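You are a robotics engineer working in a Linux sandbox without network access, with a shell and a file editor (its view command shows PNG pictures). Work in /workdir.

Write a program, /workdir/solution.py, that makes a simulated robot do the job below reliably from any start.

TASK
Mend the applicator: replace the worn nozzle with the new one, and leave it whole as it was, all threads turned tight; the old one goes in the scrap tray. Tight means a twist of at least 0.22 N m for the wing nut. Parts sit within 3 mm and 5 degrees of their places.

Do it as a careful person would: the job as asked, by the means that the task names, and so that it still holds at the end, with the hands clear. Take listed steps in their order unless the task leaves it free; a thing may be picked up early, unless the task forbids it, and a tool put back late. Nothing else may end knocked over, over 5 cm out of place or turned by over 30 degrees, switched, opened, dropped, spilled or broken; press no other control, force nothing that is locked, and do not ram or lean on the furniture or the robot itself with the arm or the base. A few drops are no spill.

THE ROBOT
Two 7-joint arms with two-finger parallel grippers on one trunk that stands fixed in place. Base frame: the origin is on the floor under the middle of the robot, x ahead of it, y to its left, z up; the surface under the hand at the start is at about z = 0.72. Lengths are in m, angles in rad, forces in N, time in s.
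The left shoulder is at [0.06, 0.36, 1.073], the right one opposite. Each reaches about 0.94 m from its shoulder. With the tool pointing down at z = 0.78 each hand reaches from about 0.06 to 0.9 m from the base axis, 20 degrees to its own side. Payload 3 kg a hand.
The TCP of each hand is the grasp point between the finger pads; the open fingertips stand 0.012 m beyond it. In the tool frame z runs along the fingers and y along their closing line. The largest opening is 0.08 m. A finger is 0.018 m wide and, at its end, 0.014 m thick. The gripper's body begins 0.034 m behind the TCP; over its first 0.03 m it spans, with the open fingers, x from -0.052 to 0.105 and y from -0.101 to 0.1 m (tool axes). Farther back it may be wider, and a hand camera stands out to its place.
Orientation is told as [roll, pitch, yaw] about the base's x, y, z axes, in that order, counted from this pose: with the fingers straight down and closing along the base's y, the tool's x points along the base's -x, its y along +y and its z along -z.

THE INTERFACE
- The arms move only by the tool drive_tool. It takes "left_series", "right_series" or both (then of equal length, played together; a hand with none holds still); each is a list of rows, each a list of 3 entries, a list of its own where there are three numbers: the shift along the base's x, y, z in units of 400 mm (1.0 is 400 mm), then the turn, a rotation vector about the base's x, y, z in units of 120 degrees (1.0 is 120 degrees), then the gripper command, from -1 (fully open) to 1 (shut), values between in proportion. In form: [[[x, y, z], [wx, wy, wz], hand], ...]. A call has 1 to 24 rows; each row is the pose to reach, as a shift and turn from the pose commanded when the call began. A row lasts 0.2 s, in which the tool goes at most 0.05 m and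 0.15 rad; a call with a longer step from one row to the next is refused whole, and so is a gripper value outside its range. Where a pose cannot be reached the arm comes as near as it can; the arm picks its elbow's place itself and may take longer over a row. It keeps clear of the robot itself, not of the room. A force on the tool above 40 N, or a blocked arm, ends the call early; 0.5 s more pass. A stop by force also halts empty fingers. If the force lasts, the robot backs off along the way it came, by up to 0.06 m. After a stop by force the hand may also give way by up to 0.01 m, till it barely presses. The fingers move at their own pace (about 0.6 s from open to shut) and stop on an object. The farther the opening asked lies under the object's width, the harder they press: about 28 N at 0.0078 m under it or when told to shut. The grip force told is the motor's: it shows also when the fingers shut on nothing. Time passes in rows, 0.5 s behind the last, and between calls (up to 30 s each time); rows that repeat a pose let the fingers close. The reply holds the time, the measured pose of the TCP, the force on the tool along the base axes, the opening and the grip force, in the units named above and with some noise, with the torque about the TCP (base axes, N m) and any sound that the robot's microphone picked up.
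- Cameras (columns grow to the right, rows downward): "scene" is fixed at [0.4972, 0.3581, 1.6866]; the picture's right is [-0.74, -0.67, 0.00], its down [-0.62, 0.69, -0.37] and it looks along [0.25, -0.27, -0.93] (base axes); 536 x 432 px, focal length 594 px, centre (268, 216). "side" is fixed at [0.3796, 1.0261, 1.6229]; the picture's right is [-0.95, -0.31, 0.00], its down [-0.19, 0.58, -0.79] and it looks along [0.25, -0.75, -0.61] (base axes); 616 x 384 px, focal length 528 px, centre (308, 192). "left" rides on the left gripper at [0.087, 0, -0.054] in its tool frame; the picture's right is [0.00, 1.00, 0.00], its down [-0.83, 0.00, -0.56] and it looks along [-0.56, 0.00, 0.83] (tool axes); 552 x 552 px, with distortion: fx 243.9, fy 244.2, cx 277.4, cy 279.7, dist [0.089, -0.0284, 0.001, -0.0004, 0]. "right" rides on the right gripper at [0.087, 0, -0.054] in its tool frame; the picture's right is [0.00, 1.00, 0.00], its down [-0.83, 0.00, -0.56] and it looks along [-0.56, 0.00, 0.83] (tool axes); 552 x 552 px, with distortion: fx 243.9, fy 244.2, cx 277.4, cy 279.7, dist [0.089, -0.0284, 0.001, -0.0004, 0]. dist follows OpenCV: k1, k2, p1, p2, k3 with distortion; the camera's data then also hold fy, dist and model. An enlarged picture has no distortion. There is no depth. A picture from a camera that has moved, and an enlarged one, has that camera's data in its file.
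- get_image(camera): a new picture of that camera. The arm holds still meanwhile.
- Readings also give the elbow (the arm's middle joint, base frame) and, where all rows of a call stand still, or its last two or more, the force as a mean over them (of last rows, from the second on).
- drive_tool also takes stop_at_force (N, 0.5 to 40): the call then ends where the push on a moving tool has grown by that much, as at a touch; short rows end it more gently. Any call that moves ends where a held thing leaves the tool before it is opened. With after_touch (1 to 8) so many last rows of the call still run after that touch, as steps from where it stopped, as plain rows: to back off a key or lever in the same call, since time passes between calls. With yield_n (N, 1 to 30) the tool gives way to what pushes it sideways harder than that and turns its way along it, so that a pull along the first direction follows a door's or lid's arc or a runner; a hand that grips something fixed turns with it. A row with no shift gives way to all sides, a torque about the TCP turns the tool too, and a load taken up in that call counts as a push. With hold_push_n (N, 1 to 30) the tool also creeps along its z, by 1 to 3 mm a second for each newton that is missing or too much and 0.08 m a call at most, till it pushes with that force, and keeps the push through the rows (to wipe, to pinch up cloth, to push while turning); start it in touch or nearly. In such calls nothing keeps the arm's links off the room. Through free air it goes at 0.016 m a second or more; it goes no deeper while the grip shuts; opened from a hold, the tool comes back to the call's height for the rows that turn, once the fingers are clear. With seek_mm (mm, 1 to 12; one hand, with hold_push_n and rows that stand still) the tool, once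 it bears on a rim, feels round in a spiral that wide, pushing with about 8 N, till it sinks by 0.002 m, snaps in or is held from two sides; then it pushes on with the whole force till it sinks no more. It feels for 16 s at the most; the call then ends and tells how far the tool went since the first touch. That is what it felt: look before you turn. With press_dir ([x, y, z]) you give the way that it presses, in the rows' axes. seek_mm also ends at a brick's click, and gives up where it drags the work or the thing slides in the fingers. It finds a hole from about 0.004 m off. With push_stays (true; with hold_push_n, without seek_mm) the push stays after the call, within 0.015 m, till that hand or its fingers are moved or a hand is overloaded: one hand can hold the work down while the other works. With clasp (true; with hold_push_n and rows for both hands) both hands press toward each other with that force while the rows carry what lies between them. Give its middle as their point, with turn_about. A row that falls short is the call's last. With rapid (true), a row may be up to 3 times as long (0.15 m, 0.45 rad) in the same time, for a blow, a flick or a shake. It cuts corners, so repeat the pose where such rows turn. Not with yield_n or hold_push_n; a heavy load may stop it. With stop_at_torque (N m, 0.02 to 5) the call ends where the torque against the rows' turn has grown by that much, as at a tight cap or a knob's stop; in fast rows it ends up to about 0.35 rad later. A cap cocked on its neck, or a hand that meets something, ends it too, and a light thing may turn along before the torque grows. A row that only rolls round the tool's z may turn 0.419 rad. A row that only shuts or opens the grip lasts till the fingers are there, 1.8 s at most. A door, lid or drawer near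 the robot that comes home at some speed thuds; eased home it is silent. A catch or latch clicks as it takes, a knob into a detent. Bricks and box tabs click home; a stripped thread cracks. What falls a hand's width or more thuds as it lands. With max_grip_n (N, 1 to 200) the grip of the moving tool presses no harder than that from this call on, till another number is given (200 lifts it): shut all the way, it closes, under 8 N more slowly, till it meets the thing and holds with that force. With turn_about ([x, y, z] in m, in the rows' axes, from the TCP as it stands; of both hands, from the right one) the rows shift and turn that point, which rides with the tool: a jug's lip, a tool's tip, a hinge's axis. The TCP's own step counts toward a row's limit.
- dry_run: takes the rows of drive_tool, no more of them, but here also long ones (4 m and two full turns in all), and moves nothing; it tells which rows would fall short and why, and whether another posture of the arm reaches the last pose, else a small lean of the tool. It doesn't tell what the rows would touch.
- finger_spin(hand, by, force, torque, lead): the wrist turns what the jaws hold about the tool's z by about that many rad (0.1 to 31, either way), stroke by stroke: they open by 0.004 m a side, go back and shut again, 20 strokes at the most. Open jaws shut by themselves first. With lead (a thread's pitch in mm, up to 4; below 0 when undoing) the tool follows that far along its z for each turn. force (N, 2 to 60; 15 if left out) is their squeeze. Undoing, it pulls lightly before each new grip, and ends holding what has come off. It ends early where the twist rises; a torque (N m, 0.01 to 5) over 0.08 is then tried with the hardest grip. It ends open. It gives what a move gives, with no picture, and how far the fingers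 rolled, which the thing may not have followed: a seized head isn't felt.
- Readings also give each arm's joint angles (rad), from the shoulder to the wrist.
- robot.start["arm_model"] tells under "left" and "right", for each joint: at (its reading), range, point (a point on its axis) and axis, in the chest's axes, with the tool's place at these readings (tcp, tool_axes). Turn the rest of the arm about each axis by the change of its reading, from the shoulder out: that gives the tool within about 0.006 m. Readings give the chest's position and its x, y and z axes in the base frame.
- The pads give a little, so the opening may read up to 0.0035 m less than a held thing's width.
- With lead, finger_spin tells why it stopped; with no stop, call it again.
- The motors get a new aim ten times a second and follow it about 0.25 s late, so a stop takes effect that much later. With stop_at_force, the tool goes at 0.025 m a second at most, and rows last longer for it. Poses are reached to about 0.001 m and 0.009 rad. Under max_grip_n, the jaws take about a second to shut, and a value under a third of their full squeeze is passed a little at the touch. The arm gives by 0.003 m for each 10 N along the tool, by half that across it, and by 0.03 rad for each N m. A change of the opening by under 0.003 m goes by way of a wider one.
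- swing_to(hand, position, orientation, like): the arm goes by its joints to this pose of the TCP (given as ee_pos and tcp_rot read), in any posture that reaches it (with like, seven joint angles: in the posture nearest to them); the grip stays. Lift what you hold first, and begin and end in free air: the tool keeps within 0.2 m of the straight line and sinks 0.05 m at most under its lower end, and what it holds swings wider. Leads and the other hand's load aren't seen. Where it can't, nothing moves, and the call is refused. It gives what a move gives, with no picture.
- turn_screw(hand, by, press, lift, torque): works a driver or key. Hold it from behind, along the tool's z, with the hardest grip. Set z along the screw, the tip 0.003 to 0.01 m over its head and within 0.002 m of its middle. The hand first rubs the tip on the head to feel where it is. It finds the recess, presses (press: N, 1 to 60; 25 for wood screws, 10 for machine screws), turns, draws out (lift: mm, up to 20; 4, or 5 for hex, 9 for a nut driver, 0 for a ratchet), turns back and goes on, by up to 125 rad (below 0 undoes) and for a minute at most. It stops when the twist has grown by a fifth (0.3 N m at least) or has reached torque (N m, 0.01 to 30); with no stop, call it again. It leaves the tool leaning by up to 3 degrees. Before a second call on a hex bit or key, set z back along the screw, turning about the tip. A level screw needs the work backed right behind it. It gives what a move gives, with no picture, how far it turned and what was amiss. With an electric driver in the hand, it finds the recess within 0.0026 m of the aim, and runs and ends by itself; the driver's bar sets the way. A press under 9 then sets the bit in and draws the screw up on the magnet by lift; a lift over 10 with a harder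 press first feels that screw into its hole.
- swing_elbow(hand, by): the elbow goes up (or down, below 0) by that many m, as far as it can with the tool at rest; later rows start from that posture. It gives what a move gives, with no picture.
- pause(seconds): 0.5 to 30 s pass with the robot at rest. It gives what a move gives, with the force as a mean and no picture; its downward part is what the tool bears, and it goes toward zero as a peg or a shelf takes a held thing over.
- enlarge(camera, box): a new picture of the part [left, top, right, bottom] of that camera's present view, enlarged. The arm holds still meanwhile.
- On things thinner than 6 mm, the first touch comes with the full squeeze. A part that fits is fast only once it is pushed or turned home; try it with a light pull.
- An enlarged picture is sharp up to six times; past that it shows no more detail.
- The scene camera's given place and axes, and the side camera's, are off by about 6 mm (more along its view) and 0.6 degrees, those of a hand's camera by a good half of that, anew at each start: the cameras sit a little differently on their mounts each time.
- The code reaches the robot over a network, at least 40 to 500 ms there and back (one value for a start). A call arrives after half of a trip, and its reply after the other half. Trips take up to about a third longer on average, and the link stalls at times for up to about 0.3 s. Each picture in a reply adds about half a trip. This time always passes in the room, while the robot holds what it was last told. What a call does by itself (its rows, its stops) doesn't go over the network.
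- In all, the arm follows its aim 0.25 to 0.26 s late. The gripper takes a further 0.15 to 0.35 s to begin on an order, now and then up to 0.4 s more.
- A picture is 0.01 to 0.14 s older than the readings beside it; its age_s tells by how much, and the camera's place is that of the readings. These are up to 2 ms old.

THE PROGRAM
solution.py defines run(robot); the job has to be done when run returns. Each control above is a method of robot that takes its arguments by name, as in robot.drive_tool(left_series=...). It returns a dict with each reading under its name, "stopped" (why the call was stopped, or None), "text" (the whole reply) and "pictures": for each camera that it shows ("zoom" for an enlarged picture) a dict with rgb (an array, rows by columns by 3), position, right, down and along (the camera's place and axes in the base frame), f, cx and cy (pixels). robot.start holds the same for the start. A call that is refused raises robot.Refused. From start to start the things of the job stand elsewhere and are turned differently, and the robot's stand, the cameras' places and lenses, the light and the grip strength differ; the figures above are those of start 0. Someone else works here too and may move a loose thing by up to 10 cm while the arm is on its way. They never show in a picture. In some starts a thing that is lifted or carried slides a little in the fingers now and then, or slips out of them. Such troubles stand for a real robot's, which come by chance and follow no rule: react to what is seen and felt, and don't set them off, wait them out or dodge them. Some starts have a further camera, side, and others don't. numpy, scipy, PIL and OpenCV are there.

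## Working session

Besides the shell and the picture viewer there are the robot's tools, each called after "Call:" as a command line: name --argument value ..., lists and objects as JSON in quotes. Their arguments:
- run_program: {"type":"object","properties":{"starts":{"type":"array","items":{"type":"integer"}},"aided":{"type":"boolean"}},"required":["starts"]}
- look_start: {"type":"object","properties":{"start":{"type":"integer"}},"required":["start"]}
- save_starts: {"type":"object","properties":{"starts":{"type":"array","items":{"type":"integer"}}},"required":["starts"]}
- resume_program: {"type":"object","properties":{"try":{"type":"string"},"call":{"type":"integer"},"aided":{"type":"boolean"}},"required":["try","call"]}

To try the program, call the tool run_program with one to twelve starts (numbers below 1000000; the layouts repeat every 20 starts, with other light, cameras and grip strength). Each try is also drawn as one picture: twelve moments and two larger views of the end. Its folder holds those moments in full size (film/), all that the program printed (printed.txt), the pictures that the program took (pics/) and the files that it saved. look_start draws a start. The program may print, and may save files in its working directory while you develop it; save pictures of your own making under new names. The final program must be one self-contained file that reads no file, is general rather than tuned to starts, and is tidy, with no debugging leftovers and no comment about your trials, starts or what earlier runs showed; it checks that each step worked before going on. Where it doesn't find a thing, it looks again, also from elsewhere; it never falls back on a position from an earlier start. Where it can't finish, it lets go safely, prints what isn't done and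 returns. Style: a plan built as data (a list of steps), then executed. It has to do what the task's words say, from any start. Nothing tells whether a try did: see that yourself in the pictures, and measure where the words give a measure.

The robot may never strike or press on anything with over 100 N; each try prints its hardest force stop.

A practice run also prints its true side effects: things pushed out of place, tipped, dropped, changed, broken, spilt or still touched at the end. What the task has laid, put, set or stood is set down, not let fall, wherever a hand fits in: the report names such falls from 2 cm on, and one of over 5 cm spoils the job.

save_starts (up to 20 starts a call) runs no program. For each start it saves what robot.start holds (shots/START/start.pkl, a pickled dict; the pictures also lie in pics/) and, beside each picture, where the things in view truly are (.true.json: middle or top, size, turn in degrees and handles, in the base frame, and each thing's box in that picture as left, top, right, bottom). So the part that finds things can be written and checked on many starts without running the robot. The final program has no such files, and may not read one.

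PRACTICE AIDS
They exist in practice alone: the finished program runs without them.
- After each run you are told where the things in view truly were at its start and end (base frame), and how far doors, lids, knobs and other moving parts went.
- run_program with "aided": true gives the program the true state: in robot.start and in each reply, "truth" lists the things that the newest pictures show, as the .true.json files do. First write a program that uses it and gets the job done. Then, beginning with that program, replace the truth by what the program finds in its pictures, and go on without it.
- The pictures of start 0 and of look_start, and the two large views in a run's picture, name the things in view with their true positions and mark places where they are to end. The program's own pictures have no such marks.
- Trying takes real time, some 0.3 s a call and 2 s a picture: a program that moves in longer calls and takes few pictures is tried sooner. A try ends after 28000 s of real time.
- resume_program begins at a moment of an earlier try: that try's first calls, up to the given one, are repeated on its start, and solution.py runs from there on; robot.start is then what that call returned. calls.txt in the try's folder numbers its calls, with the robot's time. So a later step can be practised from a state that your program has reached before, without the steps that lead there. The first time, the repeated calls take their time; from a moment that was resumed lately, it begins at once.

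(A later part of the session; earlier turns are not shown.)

Call:
run_program --starts '[130,150,120,121,124,126,127,129,131,133,135,138]' --aided false

```text
start 130: the program ran to its end; ended at 858 s after 382 calls; force stops 0; side effects: none; picture: runs/049_start130/film.png
truly, at the start (base frame, m): new nozzle middle [0.77, 0.322, 0.75], turned -6.0 degrees; clamp plate middle [0.735, 0.2, 0.794], turned -90.0 degrees; wing nut middle [0.735, 0.256, 0.813], turned -90.0 degrees; wing nut middle [0.735, 0.144, 0.813], turned -90.0 degrees; worn nozzle middle [0.735, 0.2, 0.803], turned -90.0 degrees; scrap top [0.752, -0.095, 0.724], turned -83.0 degrees; green plug middle [0.621, 0.345, 0.727], turned 1.0 degrees; blue plug middle [0.657, 0.405, 0.727], turned 1.0 degrees; red plug middle [0.693, 0.345, 0.727], turned 1.0 degrees
truly, at the end (base frame, m): new nozzle middle [0.735, 0.2, 0.803], turned -77.0 degrees; clamp plate middle [0.736, 0.2, 0.794], turned -90.0 degrees; wing nut middle [0.735, 0.256, 0.813], turned 67.0 degrees; wing nut middle [0.735, 0.144, 0.813], turned -163.0 degrees; worn nozzle middle [0.743, -0.088, 0.754], turned -90.0 degrees; scrap top [0.752, -0.095, 0.724], turned -83.0 degrees; green plug middle [0.621, 0.345, 0.727], turned 1.0 degrees; blue plug middle [0.657, 0.405, 0.727], turned 1.0 degrees; red plug middle [0.693, 0.345, 0.727], turned 1.0 degrees; white plug middle [0.729, 0.405, 0.727], turned 1.0 degrees
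done: move the right arm out of the way
done: survey the bench
done: find room for the parts
done: unscrew the left nut and put it aside
done: unscrew the right nut and put it aside
done: put the clamp plate aside
done: put the worn nozzle in the scrap tray
done: fit the new nozzle
done: fit the clamp plate
done: start the left nut on its stud
done: run the left nut down
done: start the right nut on its stud
done: run the right nut down
the right nut is tight: it bore 0.91 N m (0.22 asked)
done: tighten the right nut
the left nut is tight: it bore 0.66 N m (0.22 asked)
done: tighten the left nut
the right nut is tight: it bore 0.72 N m (0.22 asked)
done: try the right nut again
the clamp plate sits 0.9 mm from its place and leans 0.4 degrees
the new nozzle sits 0.4 mm from its place and leans 0.4 degrees
the left nut sits 1.2 mm from its place and leans 0.7 degrees
the right nut sits 0.7 mm from its place and leans 0.5 degrees
done: inspect the applicator
done: look into the scrap tray

start 150: the program ran to its end; ended at 832 s after 389 calls; force stops 0; side effects: none; picture: runs/049_start150/film.png
truly, at the start (base frame, m): new nozzle middle [0.77, 0.322, 0.75], turned -6.0 degrees; clamp plate middle [0.735, 0.2, 0.794], turned -90.0 degrees; wing nut middle [0.735, 0.256, 0.813], turned -90.0 degrees; wing nut middle [0.735, 0.144, 0.813], turned -90.0 degrees; worn nozzle middle [0.735, 0.2, 0.803], turned -90.0 degrees; scrap top [0.752, -0.095, 0.724], turned -83.0 degrees; green plug middle [0.621, 0.345, 0.727], turned 1.0 degrees; blue plug middle [0.657, 0.405, 0.727], turned 1.0 degrees; red plug middle [0.693, 0.345, 0.727], turned 1.0 degrees; white plug middle [0.729, 0.405, 0.727], turned 1.0 degrees
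truly, at the end (base frame, m): new nozzle middle [0.736, 0.2, 0.803], turned -76.0 degrees; clamp plate middle [0.735, 0.201, 0.794], turned -90.0 degrees; wing nut middle [0.735, 0.256, 0.813], turned 48.0 degrees; wing nut middle [0.735, 0.144, 0.813], turned -155.0 degrees; worn nozzle middle [0.753, -0.095, 0.754], turned -90.0 degrees; scrap top [0.752, -0.095, 0.724], turned -83.0 degrees; green plug middle [0.621, 0.345, 0.727], turned 1.0 degrees; blue plug middle [0.657, 0.405, 0.727], turned 1.0 degrees; red plug middle [0.693, 0.345, 0.727], turned 1.0 degrees; white plug middle [0.729, 0.405, 0.727], turned 1.0 degrees
done: move the right arm out of the way
done: survey the bench
done: find room for the parts
done: unscrew the left nut and put it aside
done: unscrew the right nut and put it aside
done: put the clamp plate aside
done: put the worn nozzle in the scrap tray
done: fit the new nozzle
done: fit the clamp plate
done: start the left nut on its stud
done: run the left nut down
done: start the right nut on its stud
done: run the right nut down
the right nut is tight: it bore 0.73 N m (0.22 asked)
done: tighten the right nut
the left nut is tight: it bore 0.87 N m (0.22 asked)
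done: tighten the left nut
the right nut is tight: it bore 0.78 N m (0.22 asked)
done: try the right nut again
the clamp plate sits 0.6 mm from its place and leans 0.4 degrees
the new nozzle sits 0.5 mm from its place and leans 0.8 degrees
the left nut sits 1.2 mm from its place and leans 2.2 degrees
the right nut sits 0.9 mm from its place and leans 0.8 degrees
done: inspect the applicator
done: look into the scrap tray

start 120: the program ran to its end; ended at 827 s after 357 calls; force stops 0; side effects: none; picture: runs/049_start120/film.png
truly, at the start (base frame, m): new nozzle middle [0.615, 0.142, 0.75], turned -66.0 degrees; clamp plate middle [0.735, 0.25, 0.794], turned -90.0 degrees; wing nut middle [0.735, 0.306, 0.813], turned -90.0 degrees; wing nut middle [0.735, 0.194, 0.813], turned -90.0 degrees; worn nozzle middle [0.735, 0.25, 0.803], turned -90.0 degrees; scrap top [0.768, 0.086, 0.724], turned 143.0 degrees; green plug middle [0.621, 0.395, 0.727], turned 1.0 degrees; blue plug middle [0.657, 0.455, 0.727], turned 1.0 degrees; red plug middle [0.693, 0.395, 0.727], turned 1.0 degrees; white plug middle [0.729, 0.455, 0.727], turned 1.0 degrees; scrap tray middle [0.768, 0.086, 0.735], turned 143.0 degrees
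truly, at the end (base frame, m): new nozzle middle [0.735, 0.25, 0.803], turned -95.0 degrees; clamp plate middle [0.734, 0.249, 0.794], turned -90.0 degrees; wing nut middle [0.735, 0.306, 0.813], turned 58.0 degrees; wing nut middle [0.735, 0.194, 0.813], turned -162.0 degrees; worn nozzle middle [0.769, 0.084, 0.754], turned -60.0 degrees; scrap top [0.768, 0.086, 0.724], turned 143.0 degrees; green plug middle [0.621, 0.395, 0.727], turned 1.0 degrees; red plug middle [0.693, 0.395, 0.727], turned 1.0 degrees; blue plug middle [0.657, 0.455, 0.727], turned 1.0 degrees; white plug middle [0.729, 0.455, 0.727], turned 1.0 degrees
done: move the right arm out of the way
done: survey the bench
done: find room for the parts
done: unscrew the left nut and put it aside
done: unscrew the right nut and put it aside
done: put the clamp plate aside
done: put the worn nozzle in the scrap tray
done: fit the new nozzle
done: fit the clamp plate
done: start the left nut on its stud
done: run the left nut down
done: start the right nut on its stud
done: run the right nut down
the right nut is tight: it bore 0.85 N m (0.22 asked)
done: tighten the right nut
the left nut is tight: it bore 0.83 N m (0.22 asked)
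done: tighten the left nut
the right nut is tight: it bore 1.15 N m (0.22 asked)
done: try the right nut again
the clamp plate sits 1.5 mm from its place and leans 0.1 degrees
the new nozzle sits 1.6 mm from its place and leans 1.3 degrees
the left nut sits 1.0 mm from its place and leans 1.2 degrees
the right nut sits 1.2 mm from its place and leans 0.3 degrees
done: inspect the applicator
done: look into the scrap tray

start 121: the program ran to its end; ended at 817 s after 388 calls; force stops 0; side effects: none; picture: runs/049_start121/film.png
truly, at the start (base frame, m): new nozzle middle [0.671, 0.253, 0.75], turned 94.0 degrees; clamp plate middle [0.735, 0.25, 0.794], turned -90.0 degrees; wing nut middle [0.735, 0.306, 0.813], turned -90.0 degrees; wing nut middle [0.735, 0.194, 0.813], turned -90.0 degrees; worn nozzle middle [0.735, 0.25, 0.803], turned -90.0 degrees; scrap top [0.718, -0.012, 0.724], turned -116.0 degrees; green plug middle [0.621, 0.395, 0.727], turned 1.0 degrees; blue plug middle [0.657, 0.455, 0.727], turned 1.0 degrees; scrap tray middle [0.718, -0.012, 0.735], turned -116.0 degrees; red plug middle [0.693, 0.395, 0.727], turned 1.0 degrees; white plug middle [0.729, 0.455, 0.727], turned 1.0 degrees
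truly, at the end (base frame, m): new nozzle middle [0.735, 0.249, 0.803], turned 51.0 degrees; clamp plate middle [0.736, 0.249, 0.794], turned -90.0 degrees; wing nut middle [0.735, 0.306, 0.813], turned 56.0 degrees; wing nut middle [0.735, 0.194, 0.813], turned 21.0 degrees; worn nozzle middle [0.717, -0.01, 0.754], turned -90.0 degrees; scrap top [0.718, -0.012, 0.724], turned -116.0 degrees; green plug middle [0.621, 0.395, 0.727], turned 1.0 degrees; red plug middle [0.693, 0.395, 0.727], turned 1.0 degrees; blue plug middle [0.657, 0.455, 0.727], turned 1.0 degrees; white plug middle [0.729, 0.455, 0.727], turned 1.0 degrees
done: move the right arm out of the way
done: survey the bench
done: find room for the parts
done: unscrew the left nut and put it aside
done: unscrew the right nut and put it aside
done: put the clamp plate aside
done: put the worn nozzle in the scrap tray
done: fit the new nozzle
done: fit the clamp plate
done: start the left nut on its stud
done: run the left nut down
done: start the right nut on its stud
done: run the right nut down
the right nut is tight: it bore 0.93 N m (0.22 asked)
done: tighten the right nut
the left nut is tight: it bore 0.76 N m (0.22 asked)
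done: tighten the left nut
the right nut is tight: it bore 0.90 N m (0.22 asked)
done: try the right nut again
the clamp plate sits 1.0 mm from its place and leans 0.3 degrees
the new nozzle sits 0.7 mm from its place and leans 0.0 degrees
the left nut sits 0.8 mm from its place and leans 0.4 degrees
the right nut sits 0.9 mm from its place and leans 0.8 degrees
done: inspect the applicator
done: look into the scrap tray

start 124: the program ran to its end; ended at 763 s after 356 calls; force stops 0; side effects: none; picture: runs/049_start124/film.png
truly, at the start (base frame, m): new nozzle middle [0.66, 0.202, 0.75], turned -78.0 degrees; clamp plate middle [0.735, 0.2, 0.794], turned -90.0 degrees; wing nut middle [0.735, 0.256, 0.813], turned -90.0 degrees; wing nut middle [0.735, 0.144, 0.813], turned -90.0 degrees; worn nozzle middle [0.735, 0.2, 0.803], turned -90.0 degrees; scrap top [0.656, -0.15, 0.724], turned -89.0 degrees; scrap tray middle [0.656, -0.15, 0.735], turned -89.0 degrees; green plug middle [0.621, 0.345, 0.727], turned 1.0 degrees; blue plug middle [0.657, 0.405, 0.727], turned 1.0 degrees; red plug middle [0.693, 0.345, 0.727], turned 1.0 degrees
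truly, at the end (base frame, m): new nozzle middle [0.735, 0.2, 0.803], turned -106.0 degrees; clamp plate middle [0.736, 0.199, 0.794], turned -90.0 degrees; wing nut middle [0.735, 0.256, 0.813], turned 54.0 degrees; wing nut middle [0.735, 0.144, 0.813], turned 16.0 degrees; worn nozzle middle [0.657, -0.15, 0.754], turned -90.0 degrees; scrap top [0.656, -0.15, 0.724], turned -89.0 degrees; green plug middle [0.621, 0.345, 0.727], turned 1.0 degrees; blue plug middle [0.657, 0.405, 0.727], turned 1.0 degrees; red plug middle [0.693, 0.345, 0.727], turned 1.0 degrees; white plug middle [0.729, 0.405, 0.727], turned 1.0 degrees
done: move the right arm out of the way
done: survey the bench
done: find room for the parts
done: unscrew the left nut and put it aside
done: unscrew the right nut and put it aside
done: put the clamp plate aside
done: put the worn nozzle in the scrap tray
done: fit the new nozzle
done: fit the clamp plate
done: start the left nut on its stud
done: run the left nut down
done: start the right nut on its stud
done: run the right nut down
the right nut is tight: it bore 0.78 N m (0.22 asked)
done: tighten the right nut
the left nut is tight: it bore 0.75 N m (0.22 asked)
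done: tighten the left nut
the right nut is tight: it bore 0.75 N m (0.22 asked)
done: try the right nut again
the clamp plate sits 1.4 mm from its place and leans 0.2 degrees
the new nozzle sits 1.6 mm from its place and leans 1.4 degrees
the left nut sits 1.2 mm from its place and leans 1.5 degrees
the right nut sits 0.8 mm from its place and leans 1.4 degrees
done: inspect the applicator
done: look into the scrap tray

start 126: the program ran to its end; ended at 878 s after 384 calls; force stops 0; side effects: none; picture: runs/049_start126/film.png
truly, at the start (base frame, m): new nozzle middle [0.656, 0.097, 0.75], turned 133.0 degrees; clamp plate middle [0.735, 0.15, 0.794], turned -90.0 degrees; wing nut middle [0.735, 0.206, 0.813], turned -90.0 degrees; wing nut middle [0.735, 0.094, 0.813], turned -90.0 degrees; worn nozzle middle [0.735, 0.15, 0.803], turned -90.0 degrees; scrap top [0.748, -0.143, 0.724], turned -132.0 degrees; scrap tray middle [0.748, -0.143, 0.735], turned -132.0 degrees; blue plug middle [0.657, 0.355, 0.727], turned 1.0 degrees; green plug middle [0.621, 0.295, 0.727], turned 1.0 degrees; red plug middle [0.693, 0.295, 0.727], turned 1.0 degrees; white plug middle [0.729, 0.355, 0.727], turned 1.0 degrees; applicator leaflet middle [0.987, 0.011, 0.853], turned -79.0 degrees
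truly, at the end (base frame, m): new nozzle middle [0.735, 0.15, 0.803], turned 102.0 degrees; clamp plate middle [0.735, 0.15, 0.794], turned -91.0 degrees; wing nut middle [0.735, 0.206, 0.813], turned -122.0 degrees; wing nut middle [0.735, 0.094, 0.813], turned 15.0 degrees; worn nozzle middle [0.738, -0.136, 0.754], turned -76.0 degrees; scrap top [0.748, -0.143, 0.724], turned -132.0 degrees; green plug middle [0.621, 0.295, 0.727], turned 1.0 degrees; blue plug middle [0.657, 0.355, 0.727], turned 1.0 degrees; red plug middle [0.693, 0.295, 0.727], turned 1.0 degrees; white plug middle [0.729, 0.355, 0.727], turned 1.0 degrees
done: move the right arm out of the way
done: survey the bench
done: find room for the parts
done: unscrew the left nut and put it aside
done: unscrew the right nut and put it aside
done: put the clamp plate aside
done: put the worn nozzle in the scrap tray
done: fit the new nozzle
done: fit the clamp plate
done: start the left nut on its stud
done: run the left nut down
done: start the right nut on its stud
done: run the right nut down
the right nut is tight: it bore 0.69 N m (0.22 asked)
done: tighten the right nut
the left nut is tight: it bore 0.68 N m (0.22 asked)
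done: tighten the left nut
the right nut is tight: it bore 0.67 N m (0.22 asked)
done: try the right nut again
the clamp plate sits 0.8 mm from its place and leans 0.1 degrees
the new nozzle sits 1.3 mm from its place and leans 1.1 degrees
the left nut sits 1.1 mm from its place and leans 1.0 degrees
the right nut sits 0.6 mm from its place and leans 1.1 degrees
done: inspect the applicator
done: look into the scrap tray

start 127: the program ran to its end; ended at 1046 s after 477 calls; force stops 0; side effects: nz worn was dropped, not set down; picture: runs/049_start127/film.png
truly, at the start (base frame, m): new nozzle middle [0.609, 0.202, 0.75], turned 147.0 degrees; clamp plate middle [0.735, 0.15, 0.794], turned -90.0 degrees; wing nut middle [0.735, 0.206, 0.813], turned -90.0 degrees; wing nut middle [0.735, 0.094, 0.813], turned -90.0 degrees; worn nozzle middle [0.735, 0.15, 0.803], turned -90.0 degrees; scrap top [0.707, -0.003, 0.724], turned 63.0 degrees; green plug middle [0.621, 0.295, 0.727], turned 1.0 degrees; blue plug middle [0.657, 0.355, 0.727], turned 1.0 degrees; scrap tray middle [0.707, -0.003, 0.735], turned 63.0 degrees; red plug middle [0.693, 0.295, 0.727], turned 1.0 degrees
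truly, at the end (base frame, m): new nozzle middle [0.735, 0.15, 0.803], turned 112.0 degrees; clamp plate middle [0.735, 0.151, 0.794], turned -89.0 degrees; wing nut middle [0.735, 0.206, 0.813], turned 52.0 degrees; wing nut middle [0.735, 0.094, 0.813], turned 22.0 degrees; worn nozzle middle [0.709, -0.005, 0.754], turned -144.0 degrees; scrap top [0.707, -0.003, 0.724], turned 63.0 degrees; green plug middle [0.621, 0.295, 0.727], turned 1.0 degrees; blue plug middle [0.657, 0.355, 0.727], turned 1.0 degrees; red plug middle [0.693, 0.295, 0.727], turned 1.0 degrees; white plug middle [0.729, 0.355, 0.727], turned 1.0 degrees
done: move the right arm out of the way
done: survey the bench
done: find room for the parts
done: unscrew the left nut and put it aside
done: unscrew the right nut and put it aside
put the clamp plate aside: the clamp plate slipped out of the fingers
done: put the clamp plate aside
put the worn nozzle in the scrap tray: a move was stopped (stopped in row 11 (left hand): the held thing left the tool; the commanded pose is now the measured one)
the worn nozzle slipped out of the fingers
done: put the worn nozzle in the scrap tray
done: fit the new nozzle
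done: fit the clamp plate
done: start the left nut on its stud
done: run the left nut down
done: start the right nut on its stud
done: run the right nut down
the right nut is tight: it bore 0.72 N m (0.22 asked)
done: tighten the right nut
the left nut is tight: it bore 0.67 N m (0.22 asked)
done: tighten the left nut
the right nut is tight: it bore 0.84 N m (0.22 asked)
done: try the right nut again
the clamp plate sits 0.6 mm from its place and leans 0.1 degrees
the new nozzle sits 0.6 mm from its place and leans 0.9 degrees
the left nut sits 1.7 mm from its place and leans 0.8 degrees
the right nut sits 0.9 mm from its place and leans 1.3 degrees
done: inspect the applicator
done: look into the scrap tray
withdraw the hand: the hand fell short of its aim
withdraw the hand: the hand fell short of its aim

start 129: the program ran to its end; ended at 833 s after 358 calls; force stops 0; side effects: none; picture: runs/049_start129/film.png
truly, at the start (base frame, m): new nozzle middle [0.595, 0.207, 0.75], turned 135.0 degrees; clamp plate middle [0.735, 0.2, 0.794], turned -90.0 degrees; wing nut middle [0.735, 0.256, 0.813], turned -90.0 degrees; wing nut middle [0.735, 0.144, 0.813], turned -90.0 degrees; worn nozzle middle [0.735, 0.2, 0.803], turned -90.0 degrees; scrap top [0.714, -0.054, 0.724], turned -55.0 degrees; green plug middle [0.621, 0.345, 0.727], turned 1.0 degrees; scrap tray middle [0.714, -0.054, 0.735], turned -55.0 degrees; blue plug middle [0.657, 0.405, 0.727], turned 1.0 degrees; red plug middle [0.693, 0.345, 0.727], turned 1.0 degrees; white plug middle [0.729, 0.405, 0.727], turned 1.0 degrees
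truly, at the end (base frame, m): new nozzle middle [0.735, 0.2, 0.803], turned 105.0 degrees; clamp plate middle [0.736, 0.2, 0.794], turned -90.0 degrees; wing nut middle [0.735, 0.256, 0.813], turned 46.0 degrees; wing nut middle [0.735, 0.144, 0.813], turned 17.0 degrees; worn nozzle middle [0.705, -0.048, 0.754], turned -75.0 degrees; scrap top [0.714, -0.054, 0.724], turned -55.0 degrees; green plug middle [0.621, 0.345, 0.727], turned 1.0 degrees; blue plug middle [0.657, 0.405, 0.727], turned 1.0 degrees; red plug middle [0.693, 0.345, 0.727], turned 1.0 degrees; white plug middle [0.729, 0.405, 0.727], turned 1.0 degrees
done: move the right arm out of the way
done: survey the bench
done: find room for the parts
done: unscrew the left nut and put it aside
done: unscrew the right nut and put it aside
done: put the clamp plate aside
done: put the worn nozzle in the scrap tray
done: fit the new nozzle
done: fit the clamp plate
done: start the left nut on its stud
done: run the left nut down
done: start the right nut on its stud
done: run the right nut down
the right nut is tight: it bore 0.91 N m (0.22 asked)
done: tighten the right nut
the left nut is tight: it bore 0.73 N m (0.22 asked)
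done: tighten the left nut
the right nut is tight: it bore 0.99 N m (0.22 asked)
done: try the right nut again
the clamp plate sits 1.1 mm from its place and leans 0.1 degrees
the new nozzle sits 0.8 mm from its place and leans 0.8 degrees
the left nut sits 1.2 mm from its place and leans 1.6 degrees
the right nut sits 0.9 mm from its place and leans 0.4 degrees
done: inspect the applicator
done: look into the scrap tray

start 131: the program ran to its end; ended at 824 s after 386 calls; force stops 0; side effects: none; picture: runs/049_start131/film.png
truly, at the start (base frame, m): new nozzle middle [0.821, 0.103, 0.75], turned -131.0 degrees; clamp plate middle [0.735, 0.15, 0.794], turned -90.0 degrees; wing nut middle [0.735, 0.206, 0.813], turned -90.0 degrees; wing nut middle [0.735, 0.094, 0.813], turned -90.0 degrees; worn nozzle middle [0.735, 0.15, 0.803], turned -90.0 degrees; scrap top [0.663, 0.024, 0.724], turned 62.0 degrees; green plug middle [0.621, 0.295, 0.727], turned 1.0 degrees; blue plug middle [0.657, 0.355, 0.727], turned 1.0 degrees; red plug middle [0.693, 0.295, 0.727], turned 1.0 degrees; white plug middle [0.729, 0.355, 0.727], turned 1.0 degrees; scrap tray middle [0.663, 0.024, 0.735], turned 62.0 degrees
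truly, at the end (base frame, m): new nozzle middle [0.735, 0.15, 0.803], turned -159.0 degrees; clamp plate middle [0.736, 0.15, 0.794], turned -90.0 degrees; wing nut middle [0.735, 0.206, 0.813], turned 41.0 degrees; wing nut middle [0.735, 0.094, 0.813], turned 17.0 degrees; worn nozzle middle [0.665, 0.022, 0.754], turned -45.0 degrees; scrap top [0.663, 0.024, 0.724], turned 62.0 degrees; green plug middle [0.621, 0.295, 0.727], turned 1.0 degrees; blue plug middle [0.657, 0.355, 0.727], turned 1.0 degrees; red plug middle [0.693, 0.295, 0.727], turned 1.0 degrees; white plug middle [0.729, 0.355, 0.727], turned 1.0 degrees; scrap tray middle [0.663, 0.024, 0.735], turned 62.0 degrees
done: move the right arm out of the way
done: survey the bench
done: find room for the parts
done: unscrew the left nut and put it aside
done: unscrew the right nut and put it aside
done: put the clamp plate aside
done: put the worn nozzle in the scrap tray
done: fit the new nozzle
done: fit the clamp plate
done: start the left nut on its stud
done: run the left nut down
done: start the right nut on its stud
done: run the right nut down
the right nut is tight: it bore 0.70 N m (0.22 asked)
done: tighten the right nut
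the left nut is tight: it bore 0.70 N m (0.22 asked)
done: tighten the left nut
the right nut is tight: it bore 0.66 N m (0.22 asked)
done: try the right nut again
the clamp plate sits 0.6 mm from its place and leans 0.1 degrees
the new nozzle sits 0.6 mm from its place and leans 0.8 degrees
the left nut sits 1.0 mm from its place and leans 1.3 degrees
the right nut sits 0.5 mm from its place and leans 0.6 degrees
done: inspect the applicator
done: look into the scrap tray

start 133: the program ran to its end; ended at 850 s after 394 calls; force stops 0; side effects: none; picture: runs/049_start133/film.png
truly, at the start (base frame, m): new nozzle middle [0.863, 0.159, 0.75], turned -174.0 degrees; clamp plate middle [0.735, 0.15, 0.794], turned -90.0 degrees; wing nut middle [0.735, 0.206, 0.813], turned -90.0 degrees; wing nut middle [0.735, 0.094, 0.813], turned -90.0 degrees; worn nozzle middle [0.735, 0.15, 0.803], turned -90.0 degrees; scrap top [0.67, -0.078, 0.724], turned -10.0 degrees; scrap tray middle [0.67, -0.078, 0.735], turned -10.0 degrees; green plug middle [0.621, 0.295, 0.727], turned 1.0 degrees; blue plug middle [0.657, 0.355, 0.727], turned 1.0 degrees; red plug middle [0.693, 0.295, 0.727], turned 1.0 degrees
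truly, at the end (base frame, m): new nozzle middle [0.736, 0.149, 0.803], turned -34.0 degrees; clamp plate middle [0.736, 0.149, 0.794], turned -90.0 degrees; wing nut middle [0.735, 0.206, 0.813], turned 40.0 degrees; wing nut middle [0.735, 0.094, 0.813], turned 26.0 degrees; worn nozzle middle [0.672, -0.079, 0.754], turned -75.0 degrees; scrap top [0.67, -0.078, 0.724], turned -10.0 degrees; green plug middle [0.621, 0.295, 0.727], turned 1.0 degrees; blue plug middle [0.657, 0.355, 0.727], turned 1.0 degrees; red plug middle [0.693, 0.295, 0.727], turned 1.0 degrees; white plug middle [0.729, 0.355, 0.727], turned 1.0 degrees
done: move the right arm out of the way
done: survey the bench
done: find room for the parts
done: unscrew the left nut and put it aside
done: unscrew the right nut and put it aside
done: put the clamp plate aside
done: put the worn nozzle in the scrap tray
done: fit the new nozzle
done: fit the clamp plate
done: start the left nut on its stud
done: run the left nut down
done: start the right nut on its stud
done: run the right nut down
the right nut is tight: it bore 0.66 N m (0.22 asked)
done: tighten the right nut
the left nut is tight: it bore 0.79 N m (0.22 asked)
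done: tighten the left nut
the right nut is tight: it bore 0.67 N m (0.22 asked)
done: try the right nut again
the clamp plate sits 1.2 mm from its place and leans 0.3 degrees
the new nozzle sits 0.9 mm from its place and leans 0.5 degrees
the left nut sits 1.1 mm from its place and leans 0.4 degrees
the right nut sits 1.3 mm from its place and leans 0.6 degrees
done: inspect the applicator
done: look into the scrap tray

start 135: the program ran to its end; ended at 1025 s after 448 calls; force stops 0; side effects: none; picture: runs/049_start135/film.png
truly, at the start (base frame, m): new nozzle middle [0.668, 0.155, 0.75], turned 8.0 degrees; clamp plate middle [0.735, 0.15, 0.794], turned -90.0 degrees; wing nut middle [0.735, 0.206, 0.813], turned -90.0 degrees; wing nut middle [0.735, 0.094, 0.813], turned -90.0 degrees; worn nozzle middle [0.735, 0.15, 0.803], turned -90.0 degrees; scrap top [0.677, -0.004, 0.724], turned 116.0 degrees; scrap tray middle [0.677, -0.004, 0.735], turned 116.0 degrees; green plug middle [0.621, 0.295, 0.727], turned 1.0 degrees; applicator leaflet middle [0.932, 0.032, 0.853], turned -80.0 degrees; blue plug middle [0.657, 0.355, 0.727], turned 1.0 degrees
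truly, at the end (base frame, m): new nozzle middle [0.735, 0.15, 0.803], turned -32.0 degrees; clamp plate middle [0.735, 0.151, 0.794], turned -90.0 degrees; wing nut middle [0.735, 0.206, 0.813], turned 43.0 degrees; wing nut middle [0.735, 0.094, 0.813], turned 19.0 degrees; worn nozzle middle [0.677, -0.004, 0.754], turned -105.0 degrees; scrap top [0.677, -0.004, 0.724], turned 116.0 degrees; green plug middle [0.621, 0.295, 0.727], turned 1.0 degrees; blue plug middle [0.657, 0.355, 0.727], turned 1.0 degrees; red plug middle [0.693, 0.295, 0.727], turned 1.0 degrees; white plug middle [0.729, 0.355, 0.727], turned 1.0 degrees
done: move the right arm out of the way
done: survey the bench
done: find room for the parts
done: unscrew the left nut and put it aside
done: unscrew the right nut and put it aside
put the clamp plate aside: the clamp plate slipped out of the fingers
done: put the clamp plate aside
done: put the worn nozzle in the scrap tray
done: fit the new nozzle
fit the clamp plate: a move was stopped (stopped in row 12 (left hand): the held thing left the tool; the commanded pose is now the measured one)
the clamp plate slipped out of the fingers
done: fit the clamp plate
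done: start the left nut on its stud
done: run the left nut down
done: start the right nut on its stud
done: run the right nut down
the right nut is tight: it bore 0.75 N m (0.22 asked)
done: tighten the right nut
the left nut is tight: it bore 0.79 N m (0.22 asked)
done: tighten the left nut
the right nut is tight: it bore 0.69 N m (0.22 asked)
done: try the right nut again
the clamp plate sits 0.6 mm from its place and leans 0.2 degrees
the new nozzle sits 0.6 mm from its place and leans 0.7 degrees
the left nut sits 0.5 mm from its place and leans 1.6 degrees
the right nut sits 0.5 mm from its place and leans 1.1 degrees
done: inspect the applicator
done: look into the scrap tray

start 138: the program ran to its end; ended at 876 s after 359 calls; force stops 1, the hardest at 40 N; side effects: none; picture: runs/049_start138/film.png
truly, at the start (base frame, m): new nozzle middle [0.594, -0.059, 0.75], turned -165.0 degrees; clamp plate middle [0.735, 0.2, 0.794], turned -90.0 degrees; wing nut middle [0.735, 0.256, 0.813], turned -90.0 degrees; wing nut middle [0.735, 0.144, 0.813], turned -90.0 degrees; worn nozzle middle [0.735, 0.2, 0.803], turned -90.0 degrees; scrap top [0.745, -0.109, 0.724], turned -80.0 degrees; green plug middle [0.621, 0.345, 0.727], turned 1.0 degrees; blue plug middle [0.657, 0.405, 0.727], turned 1.0 degrees; red plug middle [0.693, 0.345, 0.727], turned 1.0 degrees; white plug middle [0.729, 0.405, 0.727], turned 1.0 degrees; scrap tray middle [0.745, -0.109, 0.735], turned -80.0 degrees
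truly, at the end (base frame, m): new nozzle middle [0.735, 0.199, 0.803], turned -167.0 degrees; clamp plate middle [0.683, 0.156, 0.731], turned -67.0 degrees; wing nut middle [0.601, 0.219, 0.729], turned -38.0 degrees; wing nut middle [0.72, 0.03, 0.733], turned 24.0 degrees; worn nozzle middle [0.744, -0.111, 0.754], turned -89.0 degrees; scrap top [0.745, -0.109, 0.724], turned -80.0 degrees; green plug middle [0.621, 0.345, 0.727], turned 1.0 degrees; blue plug middle [0.657, 0.405, 0.727], turned 1.0 degrees; red plug middle [0.693, 0.345, 0.727], turned 1.0 degrees; white plug middle [0.729, 0.405, 0.727], turned 1.0 degrees
done: move the right arm out of the way
done: survey the bench
done: find room for the parts
done: unscrew the left nut and put it aside
done: unscrew the right nut and put it aside
put the clamp plate aside: a move was stopped (stopped in row 11 (left hand): the held thing left the tool; the commanded pose is now the measured one)
the clamp plate slipped out of the fingers
put the clamp plate aside: a move was stopped (stopped in row 3 (left hand): the held thing left the tool; the commanded pose is now the measured one)
the clamp plate slipped out of the fingers
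done: put the clamp plate aside
done: put the worn nozzle in the scrap tray
done: fit the new nozzle
fit the clamp plate: the fingers did not close on the clamp plate as they should
fit the clamp plate: the hand fell short of its aim
fit the clamp plate: the hand fell short of its aim
fit the clamp plate: the clamp plate lies where the hand cannot get at it
fit the clamp plate: the hand met something on its way down
fit the clamp plate: the clamp plate lies where the hand cannot get at it
fit the clamp plate: the clamp plate lies where the hand cannot get at it
NOT DONE: fit the clamp plate; start the left nut on its stud; run the left nut down; start the right nut on its stud; run the right nut down; tighten the right nut; tighten the left nut; try the right nut again; inspect the applicator; look into the scrap tray
```

```bash
cd /workdir && ls runs | tail -15 && cat runs/049_start138/printed.txt && cat runs/049_start138/calls.txt | head -150
```

```text
048_start230
048_start233
048_start235
049_start120
049_start121
049_start124
049_start126
049_start127
049_start129
049_start130
049_start131
049_start133
049_start135
049_start138
049_start150
done: move the right arm out of the way
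done: survey the bench
done: find room for the parts
done: unscrew the left nut and put it aside
done: unscrew the right nut and put it aside
put the clamp plate aside: a move was stopped (stopped in row 11 (left hand): the held thing left the tool; the commanded pose is now the measured one)
the clamp plate slipped out of the fingers
put the clamp plate aside: a move was stopped (stopped in row 3 (left hand): the held thing left the tool; the commanded pose is now the measured one)
the clamp plate slipped out of the fingers
done: put the clamp plate aside
done: put the worn nozzle in the scrap tray
done: fit the new nozzle
fit the clamp plate: the fingers did not close on the clamp plate as they should
fit the clamp plate: the hand fell short of its aim
fit the clamp plate: the hand fell short of its aim
fit the clamp plate: the clamp plate lies where the hand cannot get at it
fit the clamp plate: the hand met something on its way down
fit the clamp plate: the clamp plate lies where the hand cannot get at it
fit the clamp plate: the clamp plate lies where the hand cannot get at it
NOT DONE: fit the clamp plate; start the left nut on its stud; run the left nut down; start the right nut on its stud; run the right nut down; tighten the right nut; tighten the left nut; try the right nut again; inspect the applicator; look into the scrap tray
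1 2.9 s drive_tool
2 4.5 s drive_tool
3 5.0 s get_image
4 7.6 s drive_tool
5 8.0 s get_image
6 10.8 s drive_tool
7 11.2 s get_image
8 15.7 s drive_tool
9 16.1 s get_image
10 19.1 s drive_tool
11 19.5 s get_image
12 21.7 s drive_tool
13 22.2 s get_image
14 25.3 s drive_tool
15 25.9 s get_image
16 29.0 s drive_tool
17 29.4 s get_image
18 32.4 s drive_tool
19 32.8 s get_image
20 35.6 s drive_tool
21 39.5 s drive_tool
22 40.6 s drive_tool
23 42.5 s drive_tool
24 43.0 s get_image
25 45.5 s drive_tool
26 45.9 s get_image
27 52.8 s drive_tool
28 56.3 s drive_tool
29 56.7 s get_image
30 58.1 s drive_tool
31 60.3 s drive_tool
32 61.8 s drive_tool
33 65.2 s drive_tool
34 67.3 s drive_tool
35 68.9 s drive_tool
36 73.9 s drive_tool
37 76.3 s drive_tool
38 77.8 s drive_tool
39 83.0 s drive_tool
40 85.5 s drive_tool
41 87.0 s drive_tool
42 92.2 s drive_tool
43 94.7 s drive_tool
44 96.2 s drive_tool
45 101.3 s drive_tool
46 103.9 s drive_tool
47 105.3 s drive_tool
48 110.5 s drive_tool
49 113.0 s drive_tool
50 114.6 s drive_tool
51 120.2 s drive_tool
52 122.7 s drive_tool
53 124.2 s drive_tool
54 129.7 s drive_tool
55 132.3 s drive_tool
56 133.8 s drive_tool
57 139.4 s drive_tool
58 141.9 s drive_tool
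59 143.6 s drive_tool
60 149.2 s drive_tool
61 151.7 s drive_tool
62 153.3 s drive_tool
63 158.2 s drive_tool
64 160.8 s drive_tool
65 162.3 s drive_tool
66 167.4 s drive_tool
67 170.0 s drive_tool
68 171.5 s drive_tool
69 176.8 s drive_tool
70 179.4 s drive_tool
71 180.9 s drive_tool
72 182.8 s drive_tool
73 184.2 s drive_tool
74 188.5 s drive_tool
75 189.8 s drive_tool
76 190.2 s get_image
77 191.7 s drive_tool
78 195.0 s drive_tool
79 196.5 s drive_tool
80 198.2 s drive_tool
81 198.6 s get_image
82 203.3 s drive_tool
83 203.7 s get_image
84 205.2 s drive_tool
85 207.3 s drive_tool
86 208.8 s drive_tool
87 212.1 s drive_tool
88 214.2 s drive_tool
89 215.7 s drive_tool
90 221.1 s drive_tool
91 223.7 s drive_tool
92 225.2 s drive_tool
93 230.1 s drive_tool
94 232.7 s drive_tool
95 234.3 s drive_tool
96 239.4 s drive_tool
97 242.0 s drive_tool
98 243.5 s drive_tool
99 248.7 s drive_tool
100 251.2 s drive_tool
101 252.7 s drive_tool
102 257.9 s drive_tool
103 260.4 s drive_tool
104 262.0 s drive_tool
105 267.1 s drive_tool
106 269.6 s drive_tool
107 271.2 s drive_tool
108 276.6 s drive_tool
109 279.1 s drive_tool
110 280.6 s drive_tool
111 285.7 s drive_tool
112 288.2 s drive_tool
113 289.7 s drive_tool
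114 294.8 s drive_tool
115 297.3 s drive_tool
116 298.9 s drive_tool
117 304.1 s drive_tool
118 306.6 s drive_tool
119 308.1 s drive_tool
120 313.7 s drive_tool
121 316.4 s drive_tool
122 317.9 s drive_tool
123 323.0 s drive_tool
124 325.5 s drive_tool
125 327.0 s drive_tool
126 328.9 s drive_tool
127 330.3 s drive_tool
128 333.8 s drive_tool
129 335.2 s drive_tool
130 335.6 s get_image
131 337.0 s drive_tool
132 340.5 s drive_tool
133 341.9 s drive_tool
134 343.6 s drive_tool
135 344.1 s get_image
136 349.9 s drive_tool
137 350.3 s get_image
138 351.7 s drive_tool
139 355.2 s drive_tool
140 357.2 s drive_tool
141 357.6 s get_image
142 361.0 s drive_tool
143 362.6 s drive_tool
144 365.6 s drive_tool
145 367.2 s drive_tool
146 369.9 s drive_tool
147 374.3 s drive_tool
148 374.7 s get_image
149 379.1 s drive_tool
150 379.6 s get_image
```

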